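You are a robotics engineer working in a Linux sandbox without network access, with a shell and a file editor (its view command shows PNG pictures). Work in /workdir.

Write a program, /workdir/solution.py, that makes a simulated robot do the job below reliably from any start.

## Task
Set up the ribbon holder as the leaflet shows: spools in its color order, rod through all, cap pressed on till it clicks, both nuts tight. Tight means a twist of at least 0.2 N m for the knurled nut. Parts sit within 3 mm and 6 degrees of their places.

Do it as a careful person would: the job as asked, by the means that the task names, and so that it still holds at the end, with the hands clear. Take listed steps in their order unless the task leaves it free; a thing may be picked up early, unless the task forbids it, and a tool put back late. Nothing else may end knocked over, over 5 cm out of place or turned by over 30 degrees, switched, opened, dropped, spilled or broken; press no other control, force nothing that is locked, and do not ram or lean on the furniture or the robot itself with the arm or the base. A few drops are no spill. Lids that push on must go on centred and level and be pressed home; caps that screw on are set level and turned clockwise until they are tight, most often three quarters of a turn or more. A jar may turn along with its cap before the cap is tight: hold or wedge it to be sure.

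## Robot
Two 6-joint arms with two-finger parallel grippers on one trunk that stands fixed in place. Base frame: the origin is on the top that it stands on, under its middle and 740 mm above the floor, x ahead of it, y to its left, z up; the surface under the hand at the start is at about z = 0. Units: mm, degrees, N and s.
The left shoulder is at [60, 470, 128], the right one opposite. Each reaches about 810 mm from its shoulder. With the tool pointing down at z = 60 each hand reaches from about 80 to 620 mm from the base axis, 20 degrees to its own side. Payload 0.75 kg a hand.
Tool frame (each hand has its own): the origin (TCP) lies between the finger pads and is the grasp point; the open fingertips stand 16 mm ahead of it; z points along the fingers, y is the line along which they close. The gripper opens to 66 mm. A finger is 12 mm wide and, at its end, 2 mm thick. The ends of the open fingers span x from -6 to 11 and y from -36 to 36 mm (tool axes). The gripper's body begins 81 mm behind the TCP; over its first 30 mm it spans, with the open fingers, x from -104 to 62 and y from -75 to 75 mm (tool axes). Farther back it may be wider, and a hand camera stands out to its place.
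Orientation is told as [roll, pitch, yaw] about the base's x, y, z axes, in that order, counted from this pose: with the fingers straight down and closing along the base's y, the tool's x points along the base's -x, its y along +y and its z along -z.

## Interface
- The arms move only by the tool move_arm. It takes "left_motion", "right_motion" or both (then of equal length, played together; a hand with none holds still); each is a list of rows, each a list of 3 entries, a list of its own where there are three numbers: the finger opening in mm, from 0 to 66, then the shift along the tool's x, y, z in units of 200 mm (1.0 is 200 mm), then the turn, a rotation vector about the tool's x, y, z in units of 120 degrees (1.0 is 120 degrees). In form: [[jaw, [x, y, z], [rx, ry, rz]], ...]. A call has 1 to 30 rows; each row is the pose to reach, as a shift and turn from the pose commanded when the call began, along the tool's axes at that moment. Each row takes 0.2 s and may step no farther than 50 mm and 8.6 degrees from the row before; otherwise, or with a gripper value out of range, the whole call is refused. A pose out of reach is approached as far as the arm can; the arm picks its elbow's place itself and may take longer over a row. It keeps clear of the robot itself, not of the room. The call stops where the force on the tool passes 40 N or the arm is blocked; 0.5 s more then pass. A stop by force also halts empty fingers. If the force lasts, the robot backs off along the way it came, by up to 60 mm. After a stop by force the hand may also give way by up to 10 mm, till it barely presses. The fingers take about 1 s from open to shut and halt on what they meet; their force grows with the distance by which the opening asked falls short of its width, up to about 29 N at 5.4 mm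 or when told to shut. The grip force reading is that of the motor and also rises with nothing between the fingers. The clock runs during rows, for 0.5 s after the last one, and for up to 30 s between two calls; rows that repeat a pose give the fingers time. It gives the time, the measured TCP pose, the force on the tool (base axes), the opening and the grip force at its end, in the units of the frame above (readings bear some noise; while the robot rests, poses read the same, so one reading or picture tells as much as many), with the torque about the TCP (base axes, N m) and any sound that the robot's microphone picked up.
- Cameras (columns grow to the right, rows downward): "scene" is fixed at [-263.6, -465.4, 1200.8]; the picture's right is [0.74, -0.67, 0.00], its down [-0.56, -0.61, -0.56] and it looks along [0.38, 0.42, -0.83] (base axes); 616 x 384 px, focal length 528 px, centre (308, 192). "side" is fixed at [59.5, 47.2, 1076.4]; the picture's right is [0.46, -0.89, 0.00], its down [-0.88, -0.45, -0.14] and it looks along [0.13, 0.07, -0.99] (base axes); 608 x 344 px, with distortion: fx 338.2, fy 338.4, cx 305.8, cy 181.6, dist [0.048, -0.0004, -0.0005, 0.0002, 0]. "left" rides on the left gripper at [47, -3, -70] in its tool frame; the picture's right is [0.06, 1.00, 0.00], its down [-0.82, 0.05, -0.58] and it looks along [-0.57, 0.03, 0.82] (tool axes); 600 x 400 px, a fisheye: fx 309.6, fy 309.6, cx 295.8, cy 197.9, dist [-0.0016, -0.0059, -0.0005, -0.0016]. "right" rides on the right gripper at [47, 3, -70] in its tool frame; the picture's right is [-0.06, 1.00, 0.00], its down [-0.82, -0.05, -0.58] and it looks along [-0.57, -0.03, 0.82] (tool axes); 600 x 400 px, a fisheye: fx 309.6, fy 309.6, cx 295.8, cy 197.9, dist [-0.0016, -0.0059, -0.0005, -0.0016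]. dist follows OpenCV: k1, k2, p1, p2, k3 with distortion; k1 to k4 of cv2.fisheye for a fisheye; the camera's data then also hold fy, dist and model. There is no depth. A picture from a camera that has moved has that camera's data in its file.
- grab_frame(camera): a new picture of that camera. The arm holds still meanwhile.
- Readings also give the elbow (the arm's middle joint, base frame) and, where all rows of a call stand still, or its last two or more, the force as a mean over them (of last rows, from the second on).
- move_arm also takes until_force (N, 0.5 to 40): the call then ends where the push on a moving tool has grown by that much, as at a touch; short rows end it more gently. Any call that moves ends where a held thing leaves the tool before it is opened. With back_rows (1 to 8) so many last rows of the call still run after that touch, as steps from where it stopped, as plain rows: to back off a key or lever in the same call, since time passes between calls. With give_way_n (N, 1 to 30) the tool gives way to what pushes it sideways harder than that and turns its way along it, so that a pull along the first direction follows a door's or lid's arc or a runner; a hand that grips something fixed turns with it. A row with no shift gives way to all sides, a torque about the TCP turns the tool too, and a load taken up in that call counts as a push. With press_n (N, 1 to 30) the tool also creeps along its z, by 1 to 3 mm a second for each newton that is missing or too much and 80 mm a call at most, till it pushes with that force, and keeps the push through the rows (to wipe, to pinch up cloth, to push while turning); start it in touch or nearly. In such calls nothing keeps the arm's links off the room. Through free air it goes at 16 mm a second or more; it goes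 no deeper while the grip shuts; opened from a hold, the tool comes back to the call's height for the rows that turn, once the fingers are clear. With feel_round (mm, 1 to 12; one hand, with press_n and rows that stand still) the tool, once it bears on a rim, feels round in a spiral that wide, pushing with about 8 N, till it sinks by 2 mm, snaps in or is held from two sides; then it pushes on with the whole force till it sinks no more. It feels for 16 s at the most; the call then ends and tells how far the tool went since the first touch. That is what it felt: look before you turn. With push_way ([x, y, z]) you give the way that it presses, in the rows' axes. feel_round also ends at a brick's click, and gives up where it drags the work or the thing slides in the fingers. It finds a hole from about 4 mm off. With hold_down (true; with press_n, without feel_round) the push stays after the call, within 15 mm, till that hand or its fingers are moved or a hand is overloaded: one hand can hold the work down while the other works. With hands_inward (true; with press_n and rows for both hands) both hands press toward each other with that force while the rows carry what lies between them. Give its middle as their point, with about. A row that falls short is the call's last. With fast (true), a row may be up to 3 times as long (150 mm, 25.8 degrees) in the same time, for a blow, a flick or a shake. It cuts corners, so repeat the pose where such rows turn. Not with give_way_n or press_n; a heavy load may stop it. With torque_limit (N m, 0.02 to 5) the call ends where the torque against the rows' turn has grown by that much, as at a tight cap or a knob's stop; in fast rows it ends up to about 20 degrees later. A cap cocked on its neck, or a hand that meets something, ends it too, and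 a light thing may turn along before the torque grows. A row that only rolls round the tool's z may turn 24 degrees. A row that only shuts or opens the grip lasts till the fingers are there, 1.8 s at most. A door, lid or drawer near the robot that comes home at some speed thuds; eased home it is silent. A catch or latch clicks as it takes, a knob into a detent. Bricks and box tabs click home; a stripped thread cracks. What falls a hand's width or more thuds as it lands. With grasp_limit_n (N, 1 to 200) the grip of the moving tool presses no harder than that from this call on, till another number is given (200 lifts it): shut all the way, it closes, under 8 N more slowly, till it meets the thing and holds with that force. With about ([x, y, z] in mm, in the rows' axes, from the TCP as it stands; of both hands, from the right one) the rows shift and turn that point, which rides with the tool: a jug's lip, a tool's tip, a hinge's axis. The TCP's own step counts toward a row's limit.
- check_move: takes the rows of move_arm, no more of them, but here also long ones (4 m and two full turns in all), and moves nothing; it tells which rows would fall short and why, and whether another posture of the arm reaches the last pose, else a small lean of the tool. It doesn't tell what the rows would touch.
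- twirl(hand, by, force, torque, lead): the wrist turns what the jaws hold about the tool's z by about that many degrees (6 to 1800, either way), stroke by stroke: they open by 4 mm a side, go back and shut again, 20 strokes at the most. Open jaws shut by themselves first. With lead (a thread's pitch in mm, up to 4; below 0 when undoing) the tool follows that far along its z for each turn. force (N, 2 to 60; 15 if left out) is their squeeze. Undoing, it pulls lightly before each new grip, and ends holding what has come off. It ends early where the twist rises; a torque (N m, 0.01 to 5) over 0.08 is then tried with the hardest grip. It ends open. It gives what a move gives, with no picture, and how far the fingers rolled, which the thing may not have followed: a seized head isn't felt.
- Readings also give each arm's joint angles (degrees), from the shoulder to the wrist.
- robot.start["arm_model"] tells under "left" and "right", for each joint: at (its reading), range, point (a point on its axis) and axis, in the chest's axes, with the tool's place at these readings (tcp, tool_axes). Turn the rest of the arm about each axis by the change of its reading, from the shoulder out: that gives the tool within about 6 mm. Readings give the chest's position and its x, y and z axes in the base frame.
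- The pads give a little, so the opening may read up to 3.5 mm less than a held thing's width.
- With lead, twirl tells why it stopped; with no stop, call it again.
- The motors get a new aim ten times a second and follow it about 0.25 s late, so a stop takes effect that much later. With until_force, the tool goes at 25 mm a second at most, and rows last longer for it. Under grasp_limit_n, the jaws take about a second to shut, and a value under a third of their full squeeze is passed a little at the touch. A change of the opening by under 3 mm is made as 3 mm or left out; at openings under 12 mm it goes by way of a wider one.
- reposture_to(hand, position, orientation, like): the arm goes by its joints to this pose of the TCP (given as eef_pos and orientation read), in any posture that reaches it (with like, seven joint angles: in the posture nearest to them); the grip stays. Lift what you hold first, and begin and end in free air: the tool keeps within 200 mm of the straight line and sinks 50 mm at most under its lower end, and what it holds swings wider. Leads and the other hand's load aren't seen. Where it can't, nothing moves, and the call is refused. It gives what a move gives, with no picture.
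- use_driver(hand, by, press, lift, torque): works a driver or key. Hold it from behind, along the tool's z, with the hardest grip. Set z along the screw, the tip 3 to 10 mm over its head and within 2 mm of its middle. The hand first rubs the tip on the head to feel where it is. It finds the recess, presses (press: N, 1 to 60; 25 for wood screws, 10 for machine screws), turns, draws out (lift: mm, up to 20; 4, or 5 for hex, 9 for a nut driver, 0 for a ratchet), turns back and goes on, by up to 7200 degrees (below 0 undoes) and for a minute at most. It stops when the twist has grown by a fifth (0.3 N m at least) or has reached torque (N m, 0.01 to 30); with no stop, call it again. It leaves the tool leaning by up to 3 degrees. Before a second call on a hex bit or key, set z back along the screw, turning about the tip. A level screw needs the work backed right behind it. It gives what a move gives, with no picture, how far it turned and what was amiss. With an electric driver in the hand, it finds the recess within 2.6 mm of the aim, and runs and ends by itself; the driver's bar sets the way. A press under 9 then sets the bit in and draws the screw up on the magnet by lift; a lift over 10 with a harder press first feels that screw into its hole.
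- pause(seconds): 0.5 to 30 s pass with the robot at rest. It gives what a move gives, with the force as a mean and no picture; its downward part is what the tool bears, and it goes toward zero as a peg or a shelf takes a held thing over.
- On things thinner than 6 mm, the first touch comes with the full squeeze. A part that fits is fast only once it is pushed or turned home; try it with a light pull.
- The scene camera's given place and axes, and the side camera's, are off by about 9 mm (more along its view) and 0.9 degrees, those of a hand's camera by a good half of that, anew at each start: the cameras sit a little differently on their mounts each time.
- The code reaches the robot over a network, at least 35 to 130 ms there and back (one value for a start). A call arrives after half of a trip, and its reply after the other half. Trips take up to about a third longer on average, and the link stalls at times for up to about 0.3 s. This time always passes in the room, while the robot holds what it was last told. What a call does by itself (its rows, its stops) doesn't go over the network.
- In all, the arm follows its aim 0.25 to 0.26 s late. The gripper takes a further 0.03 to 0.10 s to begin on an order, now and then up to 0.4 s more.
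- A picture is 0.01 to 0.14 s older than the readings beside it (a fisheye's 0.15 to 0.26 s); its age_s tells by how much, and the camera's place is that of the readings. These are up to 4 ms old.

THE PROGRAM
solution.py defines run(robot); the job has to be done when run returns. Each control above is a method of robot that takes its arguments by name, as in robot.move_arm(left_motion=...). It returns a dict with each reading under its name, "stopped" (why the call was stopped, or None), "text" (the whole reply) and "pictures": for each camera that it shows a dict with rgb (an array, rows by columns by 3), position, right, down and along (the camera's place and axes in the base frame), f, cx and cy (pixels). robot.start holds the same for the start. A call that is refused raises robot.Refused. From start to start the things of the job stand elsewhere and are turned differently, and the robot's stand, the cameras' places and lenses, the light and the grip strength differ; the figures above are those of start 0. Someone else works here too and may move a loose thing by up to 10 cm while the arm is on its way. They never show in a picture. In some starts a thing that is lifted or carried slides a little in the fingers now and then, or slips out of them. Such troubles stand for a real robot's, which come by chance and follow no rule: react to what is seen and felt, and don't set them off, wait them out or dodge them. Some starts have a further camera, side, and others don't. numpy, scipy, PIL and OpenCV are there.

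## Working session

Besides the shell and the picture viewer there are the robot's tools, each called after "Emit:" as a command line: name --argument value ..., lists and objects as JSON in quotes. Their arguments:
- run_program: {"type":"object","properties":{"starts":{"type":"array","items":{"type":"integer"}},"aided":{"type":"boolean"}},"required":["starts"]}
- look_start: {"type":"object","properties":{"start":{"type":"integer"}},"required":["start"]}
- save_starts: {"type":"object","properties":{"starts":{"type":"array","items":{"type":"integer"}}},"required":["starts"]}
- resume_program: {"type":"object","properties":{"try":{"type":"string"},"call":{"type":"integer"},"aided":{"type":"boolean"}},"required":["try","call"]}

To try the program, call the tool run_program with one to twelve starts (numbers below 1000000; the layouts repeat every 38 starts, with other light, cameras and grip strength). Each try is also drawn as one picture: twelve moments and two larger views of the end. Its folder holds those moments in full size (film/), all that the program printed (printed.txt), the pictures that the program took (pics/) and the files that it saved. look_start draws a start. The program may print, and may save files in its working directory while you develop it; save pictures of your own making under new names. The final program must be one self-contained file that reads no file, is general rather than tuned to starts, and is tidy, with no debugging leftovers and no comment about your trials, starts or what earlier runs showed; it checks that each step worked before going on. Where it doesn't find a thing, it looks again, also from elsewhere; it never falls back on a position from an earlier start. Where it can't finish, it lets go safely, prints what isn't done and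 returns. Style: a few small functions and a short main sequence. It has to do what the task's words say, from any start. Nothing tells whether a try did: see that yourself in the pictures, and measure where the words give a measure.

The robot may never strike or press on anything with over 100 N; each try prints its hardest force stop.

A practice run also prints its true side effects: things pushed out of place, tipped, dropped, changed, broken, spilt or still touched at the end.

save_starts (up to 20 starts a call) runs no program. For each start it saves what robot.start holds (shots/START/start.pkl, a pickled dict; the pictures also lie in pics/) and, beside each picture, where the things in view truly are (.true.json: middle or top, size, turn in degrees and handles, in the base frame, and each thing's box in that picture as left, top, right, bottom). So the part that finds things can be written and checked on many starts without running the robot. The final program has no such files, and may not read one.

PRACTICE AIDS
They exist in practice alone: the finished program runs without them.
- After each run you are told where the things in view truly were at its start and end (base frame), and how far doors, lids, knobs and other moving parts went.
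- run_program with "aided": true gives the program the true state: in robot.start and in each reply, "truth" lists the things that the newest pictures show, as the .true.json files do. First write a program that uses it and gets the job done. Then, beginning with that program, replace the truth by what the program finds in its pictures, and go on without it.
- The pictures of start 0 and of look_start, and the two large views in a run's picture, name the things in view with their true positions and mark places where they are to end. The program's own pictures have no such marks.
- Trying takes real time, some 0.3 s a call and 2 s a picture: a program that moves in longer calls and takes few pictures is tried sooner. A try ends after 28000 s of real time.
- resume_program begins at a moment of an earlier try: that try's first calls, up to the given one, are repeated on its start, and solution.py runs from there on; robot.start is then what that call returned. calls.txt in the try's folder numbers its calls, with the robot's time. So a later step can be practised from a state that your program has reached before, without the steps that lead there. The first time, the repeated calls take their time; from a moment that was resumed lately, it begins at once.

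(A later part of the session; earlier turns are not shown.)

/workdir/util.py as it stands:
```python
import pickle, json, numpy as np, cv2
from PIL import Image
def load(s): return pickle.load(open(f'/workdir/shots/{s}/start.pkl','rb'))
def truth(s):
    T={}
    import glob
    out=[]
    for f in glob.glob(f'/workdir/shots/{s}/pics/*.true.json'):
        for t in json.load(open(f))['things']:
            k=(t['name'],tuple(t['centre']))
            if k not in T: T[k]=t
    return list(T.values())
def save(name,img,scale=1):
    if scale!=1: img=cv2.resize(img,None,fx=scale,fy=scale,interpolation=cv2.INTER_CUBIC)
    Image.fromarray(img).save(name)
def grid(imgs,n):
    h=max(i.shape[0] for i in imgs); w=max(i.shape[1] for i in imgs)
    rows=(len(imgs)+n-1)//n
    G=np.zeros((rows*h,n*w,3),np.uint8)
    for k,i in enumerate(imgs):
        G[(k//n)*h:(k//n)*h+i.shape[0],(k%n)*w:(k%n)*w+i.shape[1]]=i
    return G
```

```bash
cd /workdir; grep -v refused runs/049_start56/notes.txt | cut -c1-200 | head -70; ls runs/049_start56 | grep -v survey
```

```text
   0 go
 601 TROUBLE resumed
 613   holder 0.87 354 [ 0.2 -0.4 -0.1  0.   0.1 -0. ]
 613   check nut 0.0 0 [ 0. -0.  0.] [ 0.  0. -0.]
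 673 find nut [(0.53, [111, 130, 6, 136]), (0.5, [57, 138, 6, 79])]
 676 approach nut left cost 25 [ 112.6  128.1   15.5  -88.  -157.    -0. ]
 680   relief 1.24
 680   seen 0.48 [-0.3  0.7 -5.2] [153.5  94.    0. ]
 681 DRAG nut left [ 114.   131.    25.1    0.8 -180.    -0. ] [10.  0.  0.]
 685   relief 0.85
 685   seen 0.54 [ 0.7 -0.5  0.4] [-0.  0.  0.]
 688   on top [ 0.3 -0.9 -2.3  0.3 -0.1  0.3] [-0.9  0.3 17.6]
 689   dragged [-9.8 -2.8 -2.3  0.4 -0.5  0.3] [-10.1   3.5   8.8]
 692 approach nut left cost 325 [ 128.   135.2   12.2   56.  -130.4   20.4]
 696   relief 1.2
 696   seen 0.15 [-7.4 -2.4  0.1] [ 0. -0. -0.]
 698   run up 2 [-0.9  0.4 -0.9]
 700   closed 25.5 [-0.9  0.4  0.2 -0.2  0.1 -0. ] [-1.4  0.3 -0.3] 33.1
 700   aside [0. 0. 0.]
 706   holder 0.61 54 [-0.2  2.2  1.   0.1 -0.2  0.2]
 706   sight 1.0 2 [-2.4  0.  -2.1 -0.  -3.5 -0. ] 
 708   laid [ 0.5 -0.7  1.3 -0.6 -0.2  0.1] [-0.1 -1.5  6. ]
 714 approach nut right cost 307 [-152.6  -92.2   22.   -95.4  107.6   59.8]
 718   seen 0.53 [ 4.   2.5 -0. ] [-0.  0.  2.]
 719   run up 1 [ 0.6  0.2 -0.1]
 721   closed 25.8 [-0.3 -0.2  0.3 -0.2 -0.   0. ] [ 0.2  0.9 -0.6] 32.8
 721   aside [0. 0. 0.]
 726   holder 0.87 33 [-0.2 -1.  -0.  -0.  -0.  -0.1]
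 726   sight 0.98 46 [ 0.1 -0.1  0.1  0.1 -0.   0.1] 
 728   laid [ 1.6  0.6 -1.   0.3 -0.3 -0. ] [-0.7 -9.5  2.5]
 729 TROUBLE the right arm does not reach [-165. -106.   49.]
 730 TROUBLE the right arm does not reach [-165. -106.   49.]
 731 TROUBLE the right arm does not reach [-165. -106.   49.]
 732 TROUBLE the right arm does not reach [-165. -106.   49.]
 733 TROUBLE the right arm does not reach [-165. -106.   49.]
 734 TROUBLE the right arm does not reach [-165. -106.   50.]
calls.txt
film
film.png
k0613_check.jpg
k0613_check.pkl
k0680_seen.jpg
k0680_seen.pkl
k0685_seen.jpg
k0685_seen.pkl
k0696_seen.jpg
k0696_seen.pkl
k0706_sight.jpg
k0706_sight.pkl
k0718_seen.jpg
k0718_seen.pkl
k0726_sight.jpg
k0726_sight.pkl
notes.txt
pics
printed.txt
solution.py
```

View /workdir/runs/049_start56/film.png

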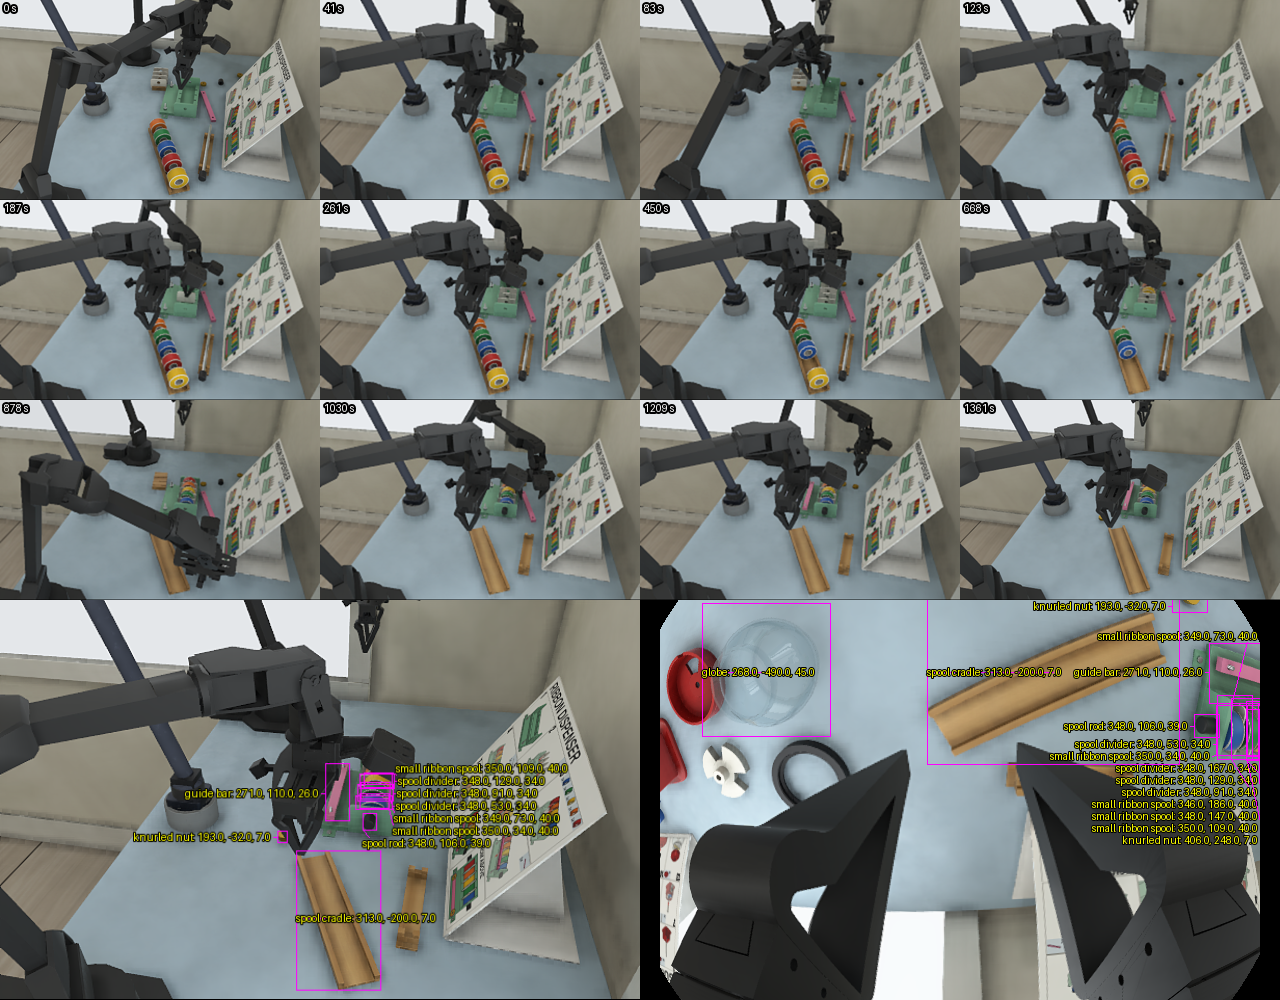

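```bash
cd /workdir; python show.py 3 0.4 '049_start56/k06[89]*jpg' '049_start56/k07*jpg' 2>&1 | tail -2; cat show.py
```

```text
import sys,glob
from util import *
from PIL import Image
fs=[]
for a in sys.argv[3:]: fs+=sorted(glob.glob('/workdir/runs/'+a))
ims=[np.array(Image.open(f).convert('RGB')) for f in fs]
for im,f in zip(ims,fs): cv2.putText(im,f[14:],(10,30),0,1,(255,255,0),2)
save('/workdir/v/a.png',grid(ims,int(sys.argv[1])),float(sys.argv[2]))
```

View /workdir/v/a.png

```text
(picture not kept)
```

```bash
cd /workdir; grep -v refused runs/048_start61/notes.txt | awk '$1>=372 && $1<=480' | cut -c1-150 | head -70
```

```text
 374   seen 0.35 [-0.3  1.   0.3] [ 0.3 -0.  -3.4]
 375   run up 1 [-0.3  0.7  0. ]
 377   closed 54.7 [-1.5  0.7  0.5 -0.2  0.1 -0. ] [ 0.4  0.4 -0.5] 21.5
 377   aside [0. 0. 0.]
 382   holder 0.71 84 [-0.1  0.1 -0.1 -0.  -0.  -0.1]
 382   sight 0.63 169 [ 0.6  0.1 -1.5  0.  -0.3 -0.2] 
 383   run up 1 [-0.3 -0.9 -0.3]
 384   going 42 [-0.5 -0.2 41.6 -0.2  0.1  0.2] [-0.3 -1.2  3.7]
 385   going 34 [-0.1 -0.7 34.7 -0.2  0.1  0.2] [ 0.  -0.9  2.2]
 386   going 26 [-0.4 -0.5 26.1 -0.2  0.1  0.2] [ 0.5 -1.2  1.9]
 387   going 18 [-0.7  0.3 17.8 -0.2  0.1  0. ] [ 0.7 -1.4  2.5]
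 388   going 10 [-0.2 -0.   9.6 -0.2  0.2  0. ] [ 1.3 -1.   2.9]
 389   going 2 [-0.  -0.6  1.9 -0.2  0.1  0.1] [ 0.5 -1.4  2.6]
 390   going -1 [ 0.2 -0.8  1.6 -0.2  0.1  0.2] [ 1.9 -1.1 10.1]
 392   holder 0.84 162 [-0.2  0.1  0.6 -0.1 -0.  -0.1]
 392   sight 0.7 98 [ 0.3  0.  -0.4 -0.   0.4  0. ] 
 392   down [ 0.4 -0.4  1.2  0.2  0.   0.1] [ 1.3  0.  10.2]
 397   holder 0.73 212 [-0.1 -0.   0.1  0.   0.  -0.1]
 397   check green spool 0.51 111 [ 1.6 -1.   0.3] [-0.   0.  -0.5]
 397 CHECKPOINT {'order': ['red', 'orange', 'yellow', 'green', 'blue'], 'step': 8} real 1077 clock 667.4
 398 approach blue spool left cost 10 [-182.6 -195.4   39.4  126.1  128.4   -0. ]
 402   seen 0.55 [0.4 0.8 1.1] [ 0.3 -0.  -1.3]
 403   run up 1 [-0.6  0.3 -0.6]
 405   closed 54.4 [-0.  -0.7  0.5 -0.  -0.   0. ] [-0.5  7.7 -0.6] 21.7
 405   aside [0. 0. 0.]
 410   holder 0.8 104 [ 0.  -0.1  0.1 -0.  -0.  -0.1]
 410   slides 0.31 81 0.47 118
 410   sight 0.31 81 [-2.5  0.4 -0.4 -0.1 -0.5  0. ] 
 411   run up 1 [ 0.  -0.5 -1.3]
 412   going 42 [-0.4  0.4 41.5 -0.1  0.2  0.1] [ 0.1 -1.2  2. ]
 413   going 34 [ 0.2 -1.3 36.1 -0.5  0.   0.1] [ 2.2 -4.6  7.1]
 414   going 26 [ 0.5 -2.8 30.4 -0.7 -0.3 -0.1] [ 1. -3.  6.]
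 422   holder 0.8 117 [-0.1  0.4  0.7 -0.1 -0.1 -0. ]
 422   holder 0.72 198 [-0.2  0.4 -0.   0.2  0.1  0.1]
 422   slides 0.18 85 0.34 138
 422   sight 0.18 85 [ 0.9  0.1  0.6 -0.  -0.   0.1] watched
 423   run up 1 [ 0.3  0.6 -1. ]
 424   going 42 [ 0.8 -0.1 42.   0.   0.1  0.1] [ 1.4 -1.   1.7]
 425   going 34 [ 1.  -0.7 34.7 -0.1 -0.1  0.1] [ 0.9 -0.9  3.3]
 426   going 26 [ 1.1 -1.3 28.8 -0.2 -0.1  0. ] [ 0.7 -3.3  5.9]
 427   going 18 [ 0.9 -1.2 19.9 -0.4 -0.3 -0. ] [ 0.2 -1.6  4. ]
 428   going 10 [ 0.9 -2.3 17.9 -0.7 -0.4 -0.2] [ 1.1 -0.7 13.4]
 433   holder 0.82 119 [-0.2 -0.2  0.3 -0.  -0.1 -0.1]
 433   holder 0.75 199 [-0.2  0.4 -0.2  0.2  0.1  0.1]
 433   slides 0.1 46 0.18 69
 433   sight 0.1 46 [ 1.2 -0.1 -1.1  0.  -0.5 -0.1] watched
 435   run up 2 [ 0.5 -0.1  0.6]
 436   going 42 [ 0.1 -0.8 41.6 -0.3  0.   0.1] [ 0.6 -0.7  2.5]
 437   going 34 [ 0.3 -1.  33.5 -0.2  0.1  0.1] [ 0.  -0.7  2.8]
 438   going 26 [-0.4 -0.2 26.5 -0.1  0.2  0.1] [ 0.9 -1.6  2.1]
 439   going 18 [ 0.4 -1.2 20.  -0.4 -0.   0.1] [ 1.3 -2.9  4.6]
 440   going 10 [ 0.5 -1.2 16.6 -0.5 -0.2  0. ] [ 1.4 -3.1 15.4]
 445   holder 0.81 113 [-0.3 -0.1  0.2 -0.1 -0.1 -0.1]
 445   holder 0.76 212 [-0.4  0.2  0.4  0.1  0.1  0.1]
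 445   slides 0.1 45 0.14 67
 445   sight 0.1 45 [-1.5 -0.1  0.2  0.  -0.6 -0. ] watched
 447   run up 2 [-0.4 -0.9  0.5]
 448   going 42 [ 0.7  0.6 41.4  0.1  0.1  0.1] [ 0.8 -1.4  1.7]
 449   going 34 [ 0.2 -0.8 34.3  0.2  0.1  0. ] [ 1.6 -0.9  2.2]
 450   going 26 [-0.4  0.2 26.4  0.2  0.  -0. ] [ 4.5 -5.8  1.3]
 451   going 18 [-0.1 -0.2 18.1  0.1  0.  -0.1] [ 1.4 -2.9  2.2]
 452   going 10 [ 0.3 -0.8 13.8 -0.2 -0.2 -0.1] [ 2.  -3.3 12.7]
 457   holder 0.77 111 [-0.2 -0.1  0.3 -0.  -0.1 -0.2]
 457   holder 0.72 203 [-0.4  0.2  0.3  0.2  0.1  0.1]
 457   slides 0.09 41 0.13 70
 457   sight 0.09 41 [-2.4  0.3  1.7 -0.   0.1 -0.1] watched
 459   run up 2 [-0.2  0.3 -0. ]
 460   going 42 [ 0.3 -0.3 42.5  0.   0.  -0. ] [ 0.8 -0.8  2.9]
 461   going 34 [ 0.1 -0.4 34.   0.   0.1 -0.1] [ 0.8 -2.2  3.5]
 462   going 26 [ 0.5 -0.8 25.3  0.   0.1 -0.1] [-0.2 -1.2  1.9]
```

```bash
cd /workdir; python show.py 3 0.5 '048_start61/k0382*jpg' '048_start61/k0402*jpg' '048_start61/k0410*jpg' '048_start61/k0422*jpg' '048_start61/k0433_sight.jpg'  2>&1 | tail -2
```

```text
(no output)
```

View /workdir/v/a.png

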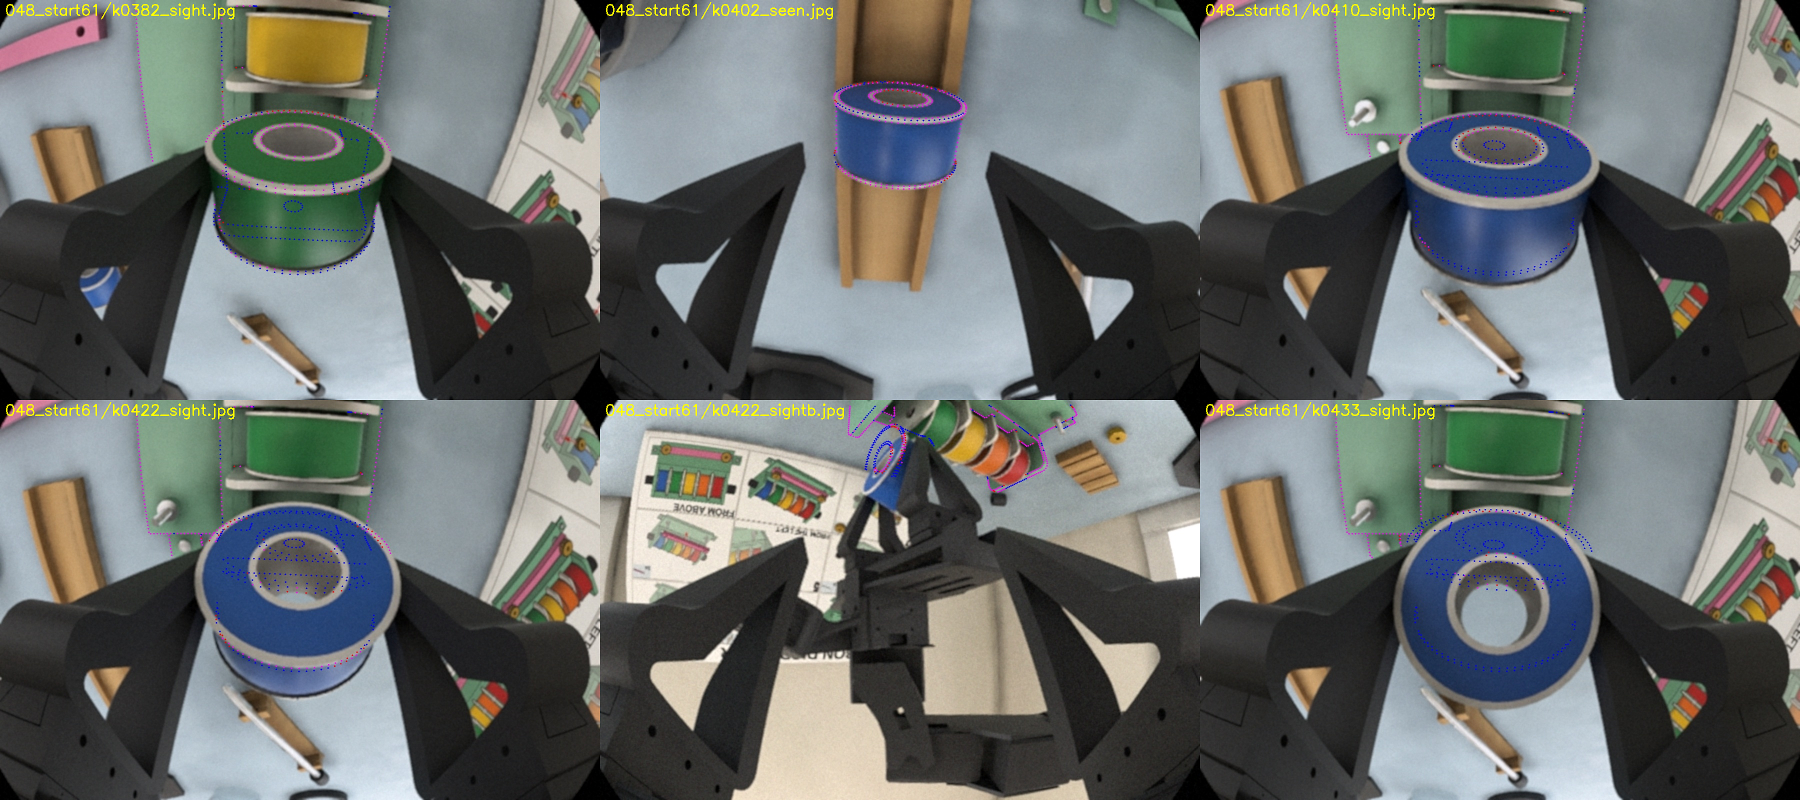

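```bash
cd /workdir; grep -h -A1 "  slides" runs/04[4678]_start*/notes.txt | grep -v '^--' | paste - - | awk '{m1=$3*$4; m2=$5*$6; if (m2>1.3*m1) print}' | cut -c1-150 | head -70; cat dv.py
```

```text
 194   slides 0.87 69 0.89 108	 194   sight 0.89 108 [-0.  -0.2  0.5 -1.5  0.8 -0.1] watched
 303   slides 0.46 118 0.85 214	 303   sight 0.85 214 [ 0.7 -0.2 -4.2  0.1  0.4 -0.2] 
 417   slides 0.27 73 0.53 141	 417   sight 0.53 141 [-0.7  0.1 -7.6 -0.1 -2.8 -0.1] 
 191   slides 0.84 68 0.83 94	 191   sight 0.84 68 [-0.   0.1  0.5 -0.1  0.4 -0.1] watched
 410   slides 0.31 81 0.47 118	 410   sight 0.31 81 [-2.5  0.4 -0.4 -0.1 -0.5  0. ] 
 422   slides 0.18 85 0.34 138	 422   sight 0.18 85 [ 0.9  0.1  0.6 -0.  -0.   0.1] watched
 433   slides 0.1 46 0.18 69	 433   sight 0.1 46 [ 1.2 -0.1 -1.1  0.  -0.5 -0.1] watched
 445   slides 0.1 45 0.14 67	 445   sight 0.1 45 [-1.5 -0.1  0.2  0.  -0.6 -0. ] watched
 457   slides 0.09 41 0.13 70	 457   sight 0.09 41 [-2.4  0.3  1.7 -0.   0.1 -0.1] watched
 470   slides 0.08 39 0.12 61	 470   sight 0.08 39 [ 2.7 -0.2  0.6  0.   0.4 -0. ] watched
 483   slides 0.08 37 0.12 62	 483   sight 0.08 37 [ 0.8  0.1 -1.  -0.  -0.7  0.1] watched
 498   slides 0.08 35 0.14 74	 498   sight 0.08 35 [-1.4  0.1  0.2 -0.  -0.5  0.1] watched
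 510   slides 0.06 24 0.12 47	 510   sight 0.06 24 [ 1.1 -0.3 -1.4  0.   0.6 -0.1] watched
 523   slides 0.05 23 0.14 72	 523   sight 0.05 23 [-0.  -0.3 -0.   0.   0.8 -0.2] watched
 535   slides 0.05 24 0.14 69	 535   sight 0.05 24 [ 0.2 -0.2 -1.1  0.  -0.5 -0.1] watched
 543   slides 0.05 23 0.12 65	 543   sight 0.05 23 [-0.4  0.1  1.9 -0.   0.8  0. ] watched
 595   slides 0.03 8 0.16 39	 595   sight 0.03 8 [-0.1 -0.1  0.   0.   0.3 -0.1] 
import sys,glob
from util import *
def loadsrc(names):
    g=globals()
    for n in names: exec(compile(open(glob.glob(f'/workdir/src/{n}_*.py')[0]).read(),n,'exec'),g)
loadsrc(sorted(f[13] for f in glob.glob('/workdir/src/*.py')))
def camT(p):
    T=np.eye(4); T[:3,:3]=Rotation.from_matrix(np.array([p['right'],p['down'],p['along']]).T).as_matrix(); T[:3,3]=p['position']; return T
def readT(r,h):
    T=np.eye(4); T[:3,:3]=Rotation.from_euler('xyz',r[h+'_orientation'],degrees=True).as_matrix(); T=T@DOWN; T[:3,3]=r[h+'_eef_pos']; return T
def draw(pic,items,s=2,reach=2,crop=None):
    im=cv2.resize(np.clip(pic.rgb*170,0,255).astype(np.uint8),None,fx=s,fy=s,interpolation=cv2.INTER_CUBIC)
    for sh,T in items:
        P,f,n,w=match_edges(pic,sh,T,reach)
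        px=pic.project(apply(T,P)) if len(P) else []
        for a,b,ww in zip(px,f,w):
            ok=ww>.3 and np.linalg.norm(a-b)<1
            cv2.circle(im,tuple(np.round(((a+.5)*s-.5)*16).astype(int)),14,(255,0,255) if ok else (255,0,0) if ww>.3 else (0,0,255),-1,cv2.LINE_AA,4)
    if crop: im=im[int(crop[1]*s):int(crop[3]*s),int(crop[0]*s):int(crop[2]*s)]
    return im
from scipy.spatial import cKDTree
def shots(run):
    L=pickle.load(open(f'/workdir/runs/{run}/log.pkl','rb')); out=[]; last=L[0][2]; tag=None
    for name,kw,r in L[1:]:
        if name=='grab_frame':
            c=kw['camera']
            out.append(dict(cam=c,data=r['pictures'][c],reply=last,tag=kw['tag']))
        elif 'clock' in r: last=r
    return L[0][2],out
def gains_of(p):
    im=p['rgb'][10:140,60:540].reshape(-1,3).astype(float)+1
    hsv=cv2.cvtColor(np.float32(im[None]),cv2.COLOR_RGB2HSV)[0]
    ok=(hsv[:,1]<.35)&(hsv[:,2]>70)&(im[:,2]>.9*im[:,1])
    return TABLE_RGB/np.median(im[ok],0)
def fitdims(build,D,items,free,iters=6,reach=3,prior={},sig=(5,5,5,3,3,3),verbose=True):
    """items: list of [pictures,T]"""
    D=dict(D)
    for it in range(iters):
        S=build(D); disp=[]
        for k in free:
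            S2=build({**D,k:D[k]+.01})
            key=lambda s:np.c_[s.points,s.faces.sum(1)*2]
            j=cKDTree(key(S2)).query(key(S))[1]; d=(S2.points[j]-S.points); d-=S.tangents*(d*S.tangents).sum(1,keepdims=True)
            d[np.linalg.norm(d,axis=1)>.05]=0
            disp.append(d/.01)
        disp=np.stack(disp,1); tree=cKDTree(S.points)
        A=np.zeros((len(free),)*2); b=np.zeros(len(free)); sh=[]; rs=[]
        for item in items:
            pics,T=item[:2]; sg=item[2] if len(item)>2 else sig
            f=fit(S,pics,T,sg,(reach,2)); item[1]=T=f.frame; sh.append(f.share)
            Js=[];ms=[];ws=[]
            for p in pics:
                m=match_edges(p,S,T,reach)
                if not len(m[0]): continue
                miss,J=edge_system(p,m,T,T)
                Js.append(np.c_[J,(disp[tree.query(m[0])[1]]*J[:,None,:3]).sum(2)]); ms.append(miss); ws.append(m[3]/(1+(miss/(.35*reach))**2)**2)
            if not Js: continue
            J=np.vstack(Js);miss=np.concatenate(ms);w=np.concatenate(ws); rs.append(np.sqrt((w*miss**2).sum()/w.sum()))
            H=J.T@(J*w[:,None]); g=J.T@(w*miss); H[:6,:6]+=np.diag(1/np.square(sg))
            K=np.linalg.solve(H[:6,:6],H[:6,6:]); A+=H[6:,6:]-H[6:,:6]@K; b+=g[6:]-K.T@g[:6]
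        A+=np.eye(len(free))*.5
        st=np.linalg.solve(A,b)
        for k,s in zip(free,st): D[k]=float(D[k]+s)
    if verbose: print({k:round(v,2) for k,v in D.items()},'share',np.mean(sh).round(3),'rms',np.mean(rs).round(3),'last step',np.abs(st).max().round(3))
    return D
log=print
def kept(f):
    D=pickle.load(open(f,'rb')); p=Picture(D['data'],D['frame'],np.ones(3)); p.rgb=np.float32(D['rgb'] if 'rgb' in D else D['data']['rgb']*D['gain']); p.hsv=cv2.cvtColor(cv2.GaussianBlur(p.rgb,(0,0),.8),cv2.COLOR_RGB2HSV); p.clear=np.float32(D['clear'] if 'rgb' in D else np.unpackbits(D['clear']).reshape(400,600)); return p,D['frames']
np.set_printoptions(suppress=True,linewidth=200,precision=2)

def keep(*a,**k): pass
```

```bash
cd /workdir; cat > t86.py <<'E'
import glob,re,collections,numpy as np
S=collections.defaultdict(list)
for f in sorted(glob.glob('runs/04[04678]_start*/notes.txt')):
    kind=None
    for l in open(f):
        m=re.match(r'\s*(\d+) approach (.*?) (left|right) cost',l)
        if m and not (m[2]=='rod' and kind=='cap'): kind=m[2].split()[-1]
        m=re.match(r'\s*(\d+)   sight (\S+) (\d+) \[(.*)\] (watched)?',l)
        if m: S[kind,bool(m[5])].append((float(m[2]),int(m[3]),f[5:17],m[1],m[4]))
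for k,v in S.items():
    a=np.array([x[:2] for x in v]); print(k,len(v),'share',np.percentile(a[:,0],[0,1,5,50]).round(2),'count',np.percentile(a[:,1],[0,1,5,50]))
    for x in sorted(v)[:6]: print('    ',x)
E
python t86.py
```

```text
('divider', False) 230 share [0.5  0.73 0.8  1.  ] count [12. 12. 13. 24.]
     (0.5, 14, '047_start64/', '212', '-0.1 -0.8 -0.3 -0.1  0.3 -0.9')
     (0.71, 20, '047_start54/', '134', '-0.1  0.1 -0.1 -0.1  0.9  0. ')
     (0.72, 26, '047_start54/', '152', '-0.3  0.2 -0.3  0.2 -0.   0.3')
     (0.74, 23, '044_start57/', '129', '-0.7  0.6 -1.4  0.4  1.3  0.7')
     (0.74, 26, '047_start54/', '201', ' 1.6  0.2 -0.  -0.1  0.4  0.2')
     (0.74, 46, '047_start38/', '134', '-0.1  0.  -0.4  0.1  0.8  0.1')
('spool', False) 421 share [0.03 0.57 0.63 0.77] count [  8.  79.  85. 202.]
     (0.03, 8, '048_start61/', '595', '-0.1 -0.1  0.   0.   0.3 -0.1')
     (0.31, 81, '048_start61/', '410', '-2.5  0.4 -0.4 -0.1 -0.5  0. ')
     (0.53, 141, '047_start79/', '417', '-0.7  0.1 -7.6 -0.1 -2.8 -0.1')
     (0.55, 82, '047_start79/', '427', '-2.5 -0.   1.6  0.  -0.1  0.1')
     (0.57, 78, '048_start63/', '306', ' 1.4 -0.1 -1.1  0.   1.7  0. ')
     (0.59, 79, '047_start43/', '305', ' 0.3 -0.  -0.3 -0.   0.4 -0. ')
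('spool', True) 15 share [0.05 0.05 0.05 0.09] count [23. 23. 23. 41.]
     (0.05, 23, '048_start61/', '523', '-0.  -0.3 -0.   0.   0.8 -0.2')
     (0.05, 23, '048_start61/', '543', '-0.4  0.1  1.9 -0.   0.8  0. ')
     (0.05, 24, '048_start61/', '535', ' 0.2 -0.2 -1.1  0.  -0.5 -0.1')
     (0.06, 24, '048_start61/', '510', ' 1.1 -0.3 -1.4  0.   0.6 -0.1')
     (0.08, 35, '048_start61/', '498', '-1.4  0.1  0.2 -0.  -0.5  0.1')
     (0.08, 37, '048_start61/', '483', ' 0.8  0.1 -1.  -0.  -0.7  0.1')
('rod', True) 62 share [0.73 0.75 0.79 0.86] count [335.  341.1 355.2 387. ]
     (0.73, 335, '044_start40/', '486', '-0.7 -0.4  1.8  0.1  0.3  0.2')
     (0.76, 373, '048_start65/', '508', ' 0.1 -0.1 -0.5 -0.1  0.1  0.1')
     (0.78, 372, '044_start40/', '491', ' 0.1  0.1 -0.4 -0.2  0.1  0.1')
     (0.79, 352, '047_start79/', '466', '-0.2 -0.4  0.5  0.1  0.6  0.2')
     (0.81, 345, '044_start44/', '498', '-0.9  0.1 -0.3  0.2  7.9  0.2')
     (0.81, 361, '048_start48/', '486', ' 0.1  0.  -0.2 -0.1 -0.   0.2')
('cap', False) 41 share [0.7  0.7  0.73 0.84] count [31.  31.4 32.  38. ]
     (0.7, 31, '047_start45/', '535', ' 0.1  0.1 -0.3 -0.  -0.1  0.1')
     (0.71, 36, '048_start47/', '561', ' 0.4  0.2 -0.6 -0.1 -0.1  0.1')
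     (0.73, 32, '047_start45/', '584', ' 0.2 -0.  -0.2  0.1 -0.1  0.2')
     (0.75, 33, '047_start45/', '560', ' 0.2  0.  -0.1  0.1 -0.2  0.2')
     (0.75, 33, '047_start45/', '609', ' 0.2  0.  -0.1  0.  -0.1  0.1')
     (0.75, 33, '047_start45/', '633', ' 0.2  0.   0.  -0.  -0.2  0. ')
('bar', False) 82 share [0.57 0.58 0.59 1.  ] count [ 52.    54.43  55.05 114.5 ]
     (0.57, 52, '044_start51/', '820', '-0.6 -0.1 -0.8  0.1  7.   0.1')
     (0.58, 57, '044_start51/', '752', ' 0.2  0.3  0.3 -0.2  0.1 -0.1')
     (0.59, 55, '044_start51/', '760', '-1.  -0.1 -0.  -0.   6.1  0.3')
     (0.59, 55, '044_start51/', '796', '-0.8 -0.  -0.2  0.   7.   0.1')
     (0.59, 55, '044_start51/', '808', '-1.2  0.  -0.1  0.   7.1  0.1')
     (0.59, 56, '044_start51/', '813', '-1.   0.1  0.7 -0.   0.6 -0.1')
('nut', False) 65 share [0.51 0.62 0.76 0.86] count [28.  37.6 44.  48. ]
     (0.51, 28, '047_start58/', '575', ' 0.7 -0.  -0.6  0.   1.   0.1')
     (0.68, 54, '040_start23/', '561', ' 0.5  0.2 -0.7  0.1 -0.3 -0.1')
     (0.72, 57, '040_start23/', '820', ' 0.4  0.2 -0.9 -0.2 -0.1  0. ')
     (0.76, 44, '048_start56/', '2791', '-0.3 -0.1  1.  -0.1 -0.8 -0.1')
     (0.76, 45, '048_start56/', '699', ' 0.6 -0.1  0.2 -0.  -0.1  0. ')
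     (0.8, 44, '048_start59/', '651', ' 0.2 -0.4 -0.6  0.2  0.8  0.1')
('divider', True) 41 share [0.78 0.78 0.82 0.88] count [ 67.   67.4  68.  124. ]
     (0.78, 102, '044_start62/', '145', ' 0.2 -0.   0.  -0.4 -0.2 -0.1')
     (0.79, 72, '044_start51/', '168', ' 0.   0.1  0.4  0.1  0.6 -0.1')
     (0.82, 79, '048_start65/', '170', '-0.2 -0.   0.3 -0.7  0.5 -0. ')
     (0.82, 127, '047_start58/', '148', '-0.1  0.  -0.4 -0.9 -3.2  0.2')
     (0.83, 68, '047_start64/', '192', ' 0.1  0.1  0.1 -0.1 -0.4 -0.2')
     (0.84, 68, '048_start47/', '191', '-0.   0.1  0.5 -0.1  0.4 -0.1')
```

```bash
cd /workdir; grep -v refused runs/048_start61/notes.txt | awk '$1>=543 && $1<=720' | cut -c1-150 | grep -v "holder 0" | head -70;  python show.py 3 0.5 '048_start61/k05[4-9]*_s[ie]*[tn].jpg' '048_start61/k06[0-9]*seen.jpg' 
```

```text
 543   slides 0.05 23 0.12 65
 543   sight 0.05 23 [-0.4  0.1  1.9 -0.   0.8  0. ] watched
 545   run up 2 [0.7 0.5 0. ]
 546   going 42 [ 1.3 -0.2 41.6  0.1  0.   0.1] [ 1.  -1.5  3.6]
 547   going 34 [ 0.9  0.2 34.1 -0.  -0.1  0. ] [ 4.1 -5.9  1.6]
 548   going 26 [ 0.7  0.1 26.6 -0.  -0.2  0. ] [ 1.3 -0.3  2.7]
 549   going 18 [ 0.3  0.6 17.5  0.1 -0.   0.1] [ 0.6 -0.6  2.4]
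 550   going 10 [ 0.5  0.2  9.9 -0.  -0.1  0. ] [ 1.2 -1.5  2.6]
 551   going 2 [ 0.8  0.   2.8 -0.  -0.2  0. ] [ 0.4 -0.9  5.7]
 552   going -1 [ 0.8  0.2  2.5 -0.  -0.2  0. ] [-1.3  2.1 10.8]
 553 TROUBLE the blue spool does not go in
 555   CHECK (row 17: the arm would meet the other arm; short by 16.0 mm and 0.0 degrees; no clear posture reaches the last pose from
 556   CHECK (row 15: the arm would meet the other arm; short by 9.0 mm and 0.0 degrees; no clear posture reaches the last pose from 
 557   CHECK (row 15: the arm would meet the other arm; short by 13.0 mm and 0.0 degrees; no clear posture reaches the last pose from
 558   CHECK (row 14: the arm would meet the other arm; short by 3.0 mm and 0.0 degrees; no clear posture reaches the last pose from 
 559   CHECK (row 16: the arm would meet the other arm; short by 18.0 mm and 0.0 degrees; no clear posture reaches the last pose from
 560   CHECK (row 12: the arm would meet the other arm; short by 12.0 mm and 0.0 degrees; no clear posture reaches the last pose from
 561   CHECK (row 23: the arm would meet the other arm; short by 12.0 mm and 0.0 degrees; no clear posture reaches the last pose from
 562   CHECK (row 26: the arm would meet the other arm; short by 20.0 mm and 4.0 degrees; no clear posture reaches the last pose from
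 563   CHECK (row 17: the arm would meet the other arm; short by 10.0 mm and 0.0 degrees; no clear posture reaches the last pose from
 564   CHECK (row 16: the arm would meet the other arm; short by 10.0 mm and 0.0 degrees; no clear posture reaches the last pose from
 565   CHECK (row 16: the arm would meet the other arm; short by 12.0 mm and 0.0 degrees; no clear posture reaches the last pose from
 566   CHECK (row 17: the arm would meet the other arm; short by 11.0 mm and 0.0 degrees; no clear posture reaches the last pose from
 567   CHECK (row 15: the arm would meet the other arm; short by 7.0 mm and 0.0 degrees; no clear posture reaches the last pose from 
 568   CHECK (row 12: the arm would meet the other arm; short by 9.0 mm and 0.0 degrees; no clear posture reaches the last pose from 
 569   CHECK (row 24: the arm would meet the other arm; short by 14.0 mm and 0.0 degrees; no clear posture reaches the last pose from
 570   CHECK (row 26: the arm would meet the other arm; short by 16.0 mm and 3.0 degrees; no clear posture reaches the last pose from
 571   CHECK (row 17: the arm would meet the other arm; short by 4.0 mm and 1.0 degrees; no clear posture reaches the last pose from 
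 572   CHECK (row 22: the arm would meet the other arm; short by 15.0 mm and 0.0 degrees; no clear posture reaches the last pose from
 573   CHECK (row 15: the arm would meet the other arm; short by 9.0 mm and 3.0 degrees; no clear posture reaches the last pose from 
 574   CHECK (row 17: the arm would meet the other arm; short by 4.0 mm and 1.0 degrees; no clear posture reaches the last pose from 
 575   CHECK (row 21: the arm would meet the other arm; short by 15.0 mm and 0.0 degrees; no clear posture reaches the last pose from
 576   CHECK (row 26: the arm would meet the other arm; short by 16.0 mm and 2.0 degrees; no clear posture reaches the last pose from
 577   CHECK (row 12: the arm would meet the other arm; short by 13.0 mm and 2.0 degrees; no clear posture reaches the last pose from
 578   CHECK (row 25: the arm would meet the other arm; short by 4.0 mm and 1.0 degrees; no clear posture reaches the last pose from 
 579   CHECK (row 28: the arm would meet the other arm; short by 18.0 mm and 0.0 degrees; no clear posture reaches the last pose from
 580   CHECK (row 16: the arm would meet the other arm; short by 5.0 mm and 0.0 degrees; no clear posture reaches the last pose from 
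 581   CHECK (row 16: the arm would meet the other arm; short by 16.0 mm and 2.0 degrees; no clear posture reaches the last pose from
 582   CHECK (row 15: the arm would meet the other arm; short by 13.0 mm and 2.0 degrees; no clear posture reaches the last pose from
 583   CHECK (row 16: the arm would meet the other arm; short by 6.0 mm and 1.0 degrees; no clear posture reaches the last pose from 
 584   CHECK (row 14: the arm would meet the other arm; short by 5.0 mm and 1.0 degrees; no clear posture reaches the last pose from 
 585   CHECK (row 22: the arm would meet the other arm; short by 11.0 mm and 1.0 degrees; no clear posture reaches the last pose from
 586   CHECK (row 11: the arm would meet the other arm; short by 16.0 mm and 1.0 degrees; no clear posture reaches the last pose from
 587   CHECK (row 24: the arm would meet the other arm; short by 16.0 mm and 1.0 degrees; no clear posture reaches the last pose from
 588   CHECK (row 26: the arm would meet the other arm; short by 23.0 mm and 5.0 degrees; no clear posture reaches the last pose from
 595   slides 0.03 8 0.16 39
 595   sight 0.03 8 [-0.1 -0.1  0.   0.   0.3 -0.1] 
 597   laid [ 1.4 -1.5 -3.  -0.  -0.1 -0. ] [ 1.1 -2.1  2.8]
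 605   check blue spool 0.06 12 [1.1 0.7 0.4] [-0.1 -0.  -0.3]
 664 find guide bar [(0.92, [-224, 10, 5, 92])]
 664 find nut [(0.67, [-198, 93, 7, 5]), (0.66, [-124, 176, 7, 4])]
 664 find blue spool [(0.21, [23, -175, 13, 100])]
 664 find rod [(0.56, [55, -441, 19, 28])]
 664 find cap [(0.84, [105, 201, 9, 30])]
 665 approach blue spool right cost 143 [  18.8 -176.8   19.4  -27.1  132.7   11.2]
 669   seen 0.49 [ 0.8 -1.4 -0.1] [ 0.1  0.3 -2.4]
 670   run up 1 [-0.5  0.5  0.1]
 672   closed 55.1 [ 0.1 -0.8  0.3  0.3  0.2  0.1] [ 1.2  0.2 -0.2] 21.9
 672   aside [0. 0. 0.]
 678   sight 0.83 86 [-0.8 -0.2 -0.3 -0.1  0.1  0.2] 
 680   laid [ 0.5  0.3 -0.3  0.2  0.  -0.2] [1.8 0.3 5.5]
 686 approach blue spool left cost 10 [ -85.3 -169.9   34.4 -127.4 -127.    -0.2]
 690   seen 0.5 [0.3 0.5 0.4] [ 0.1 -0.   0.1]
 691   run up 1 [ 1.2  0.1 -0.1]
 693   closed 54.4 [ 0.8 -2.4  2.   0.2 -0.  -0.1] [-1.5  4.9 -2.8] 22.1
 693   aside [0. 0. 0.]
 698   sight 0.66 187 [ 0.4  0.2  1.  -0.  -0.1 -0. ] 
 701   run up 3 [ 2.1 -0.9  2.8]
 702   going 42 [ 1.5 -0.2 44.2 -0.4 -0.3 -0.1] [ 1.2 -0.5  2.6]
 703   going 34 [ 1.7 -0.6 36.7 -0.5 -0.3 -0.1] [ 2.  -0.6  2.4]
```

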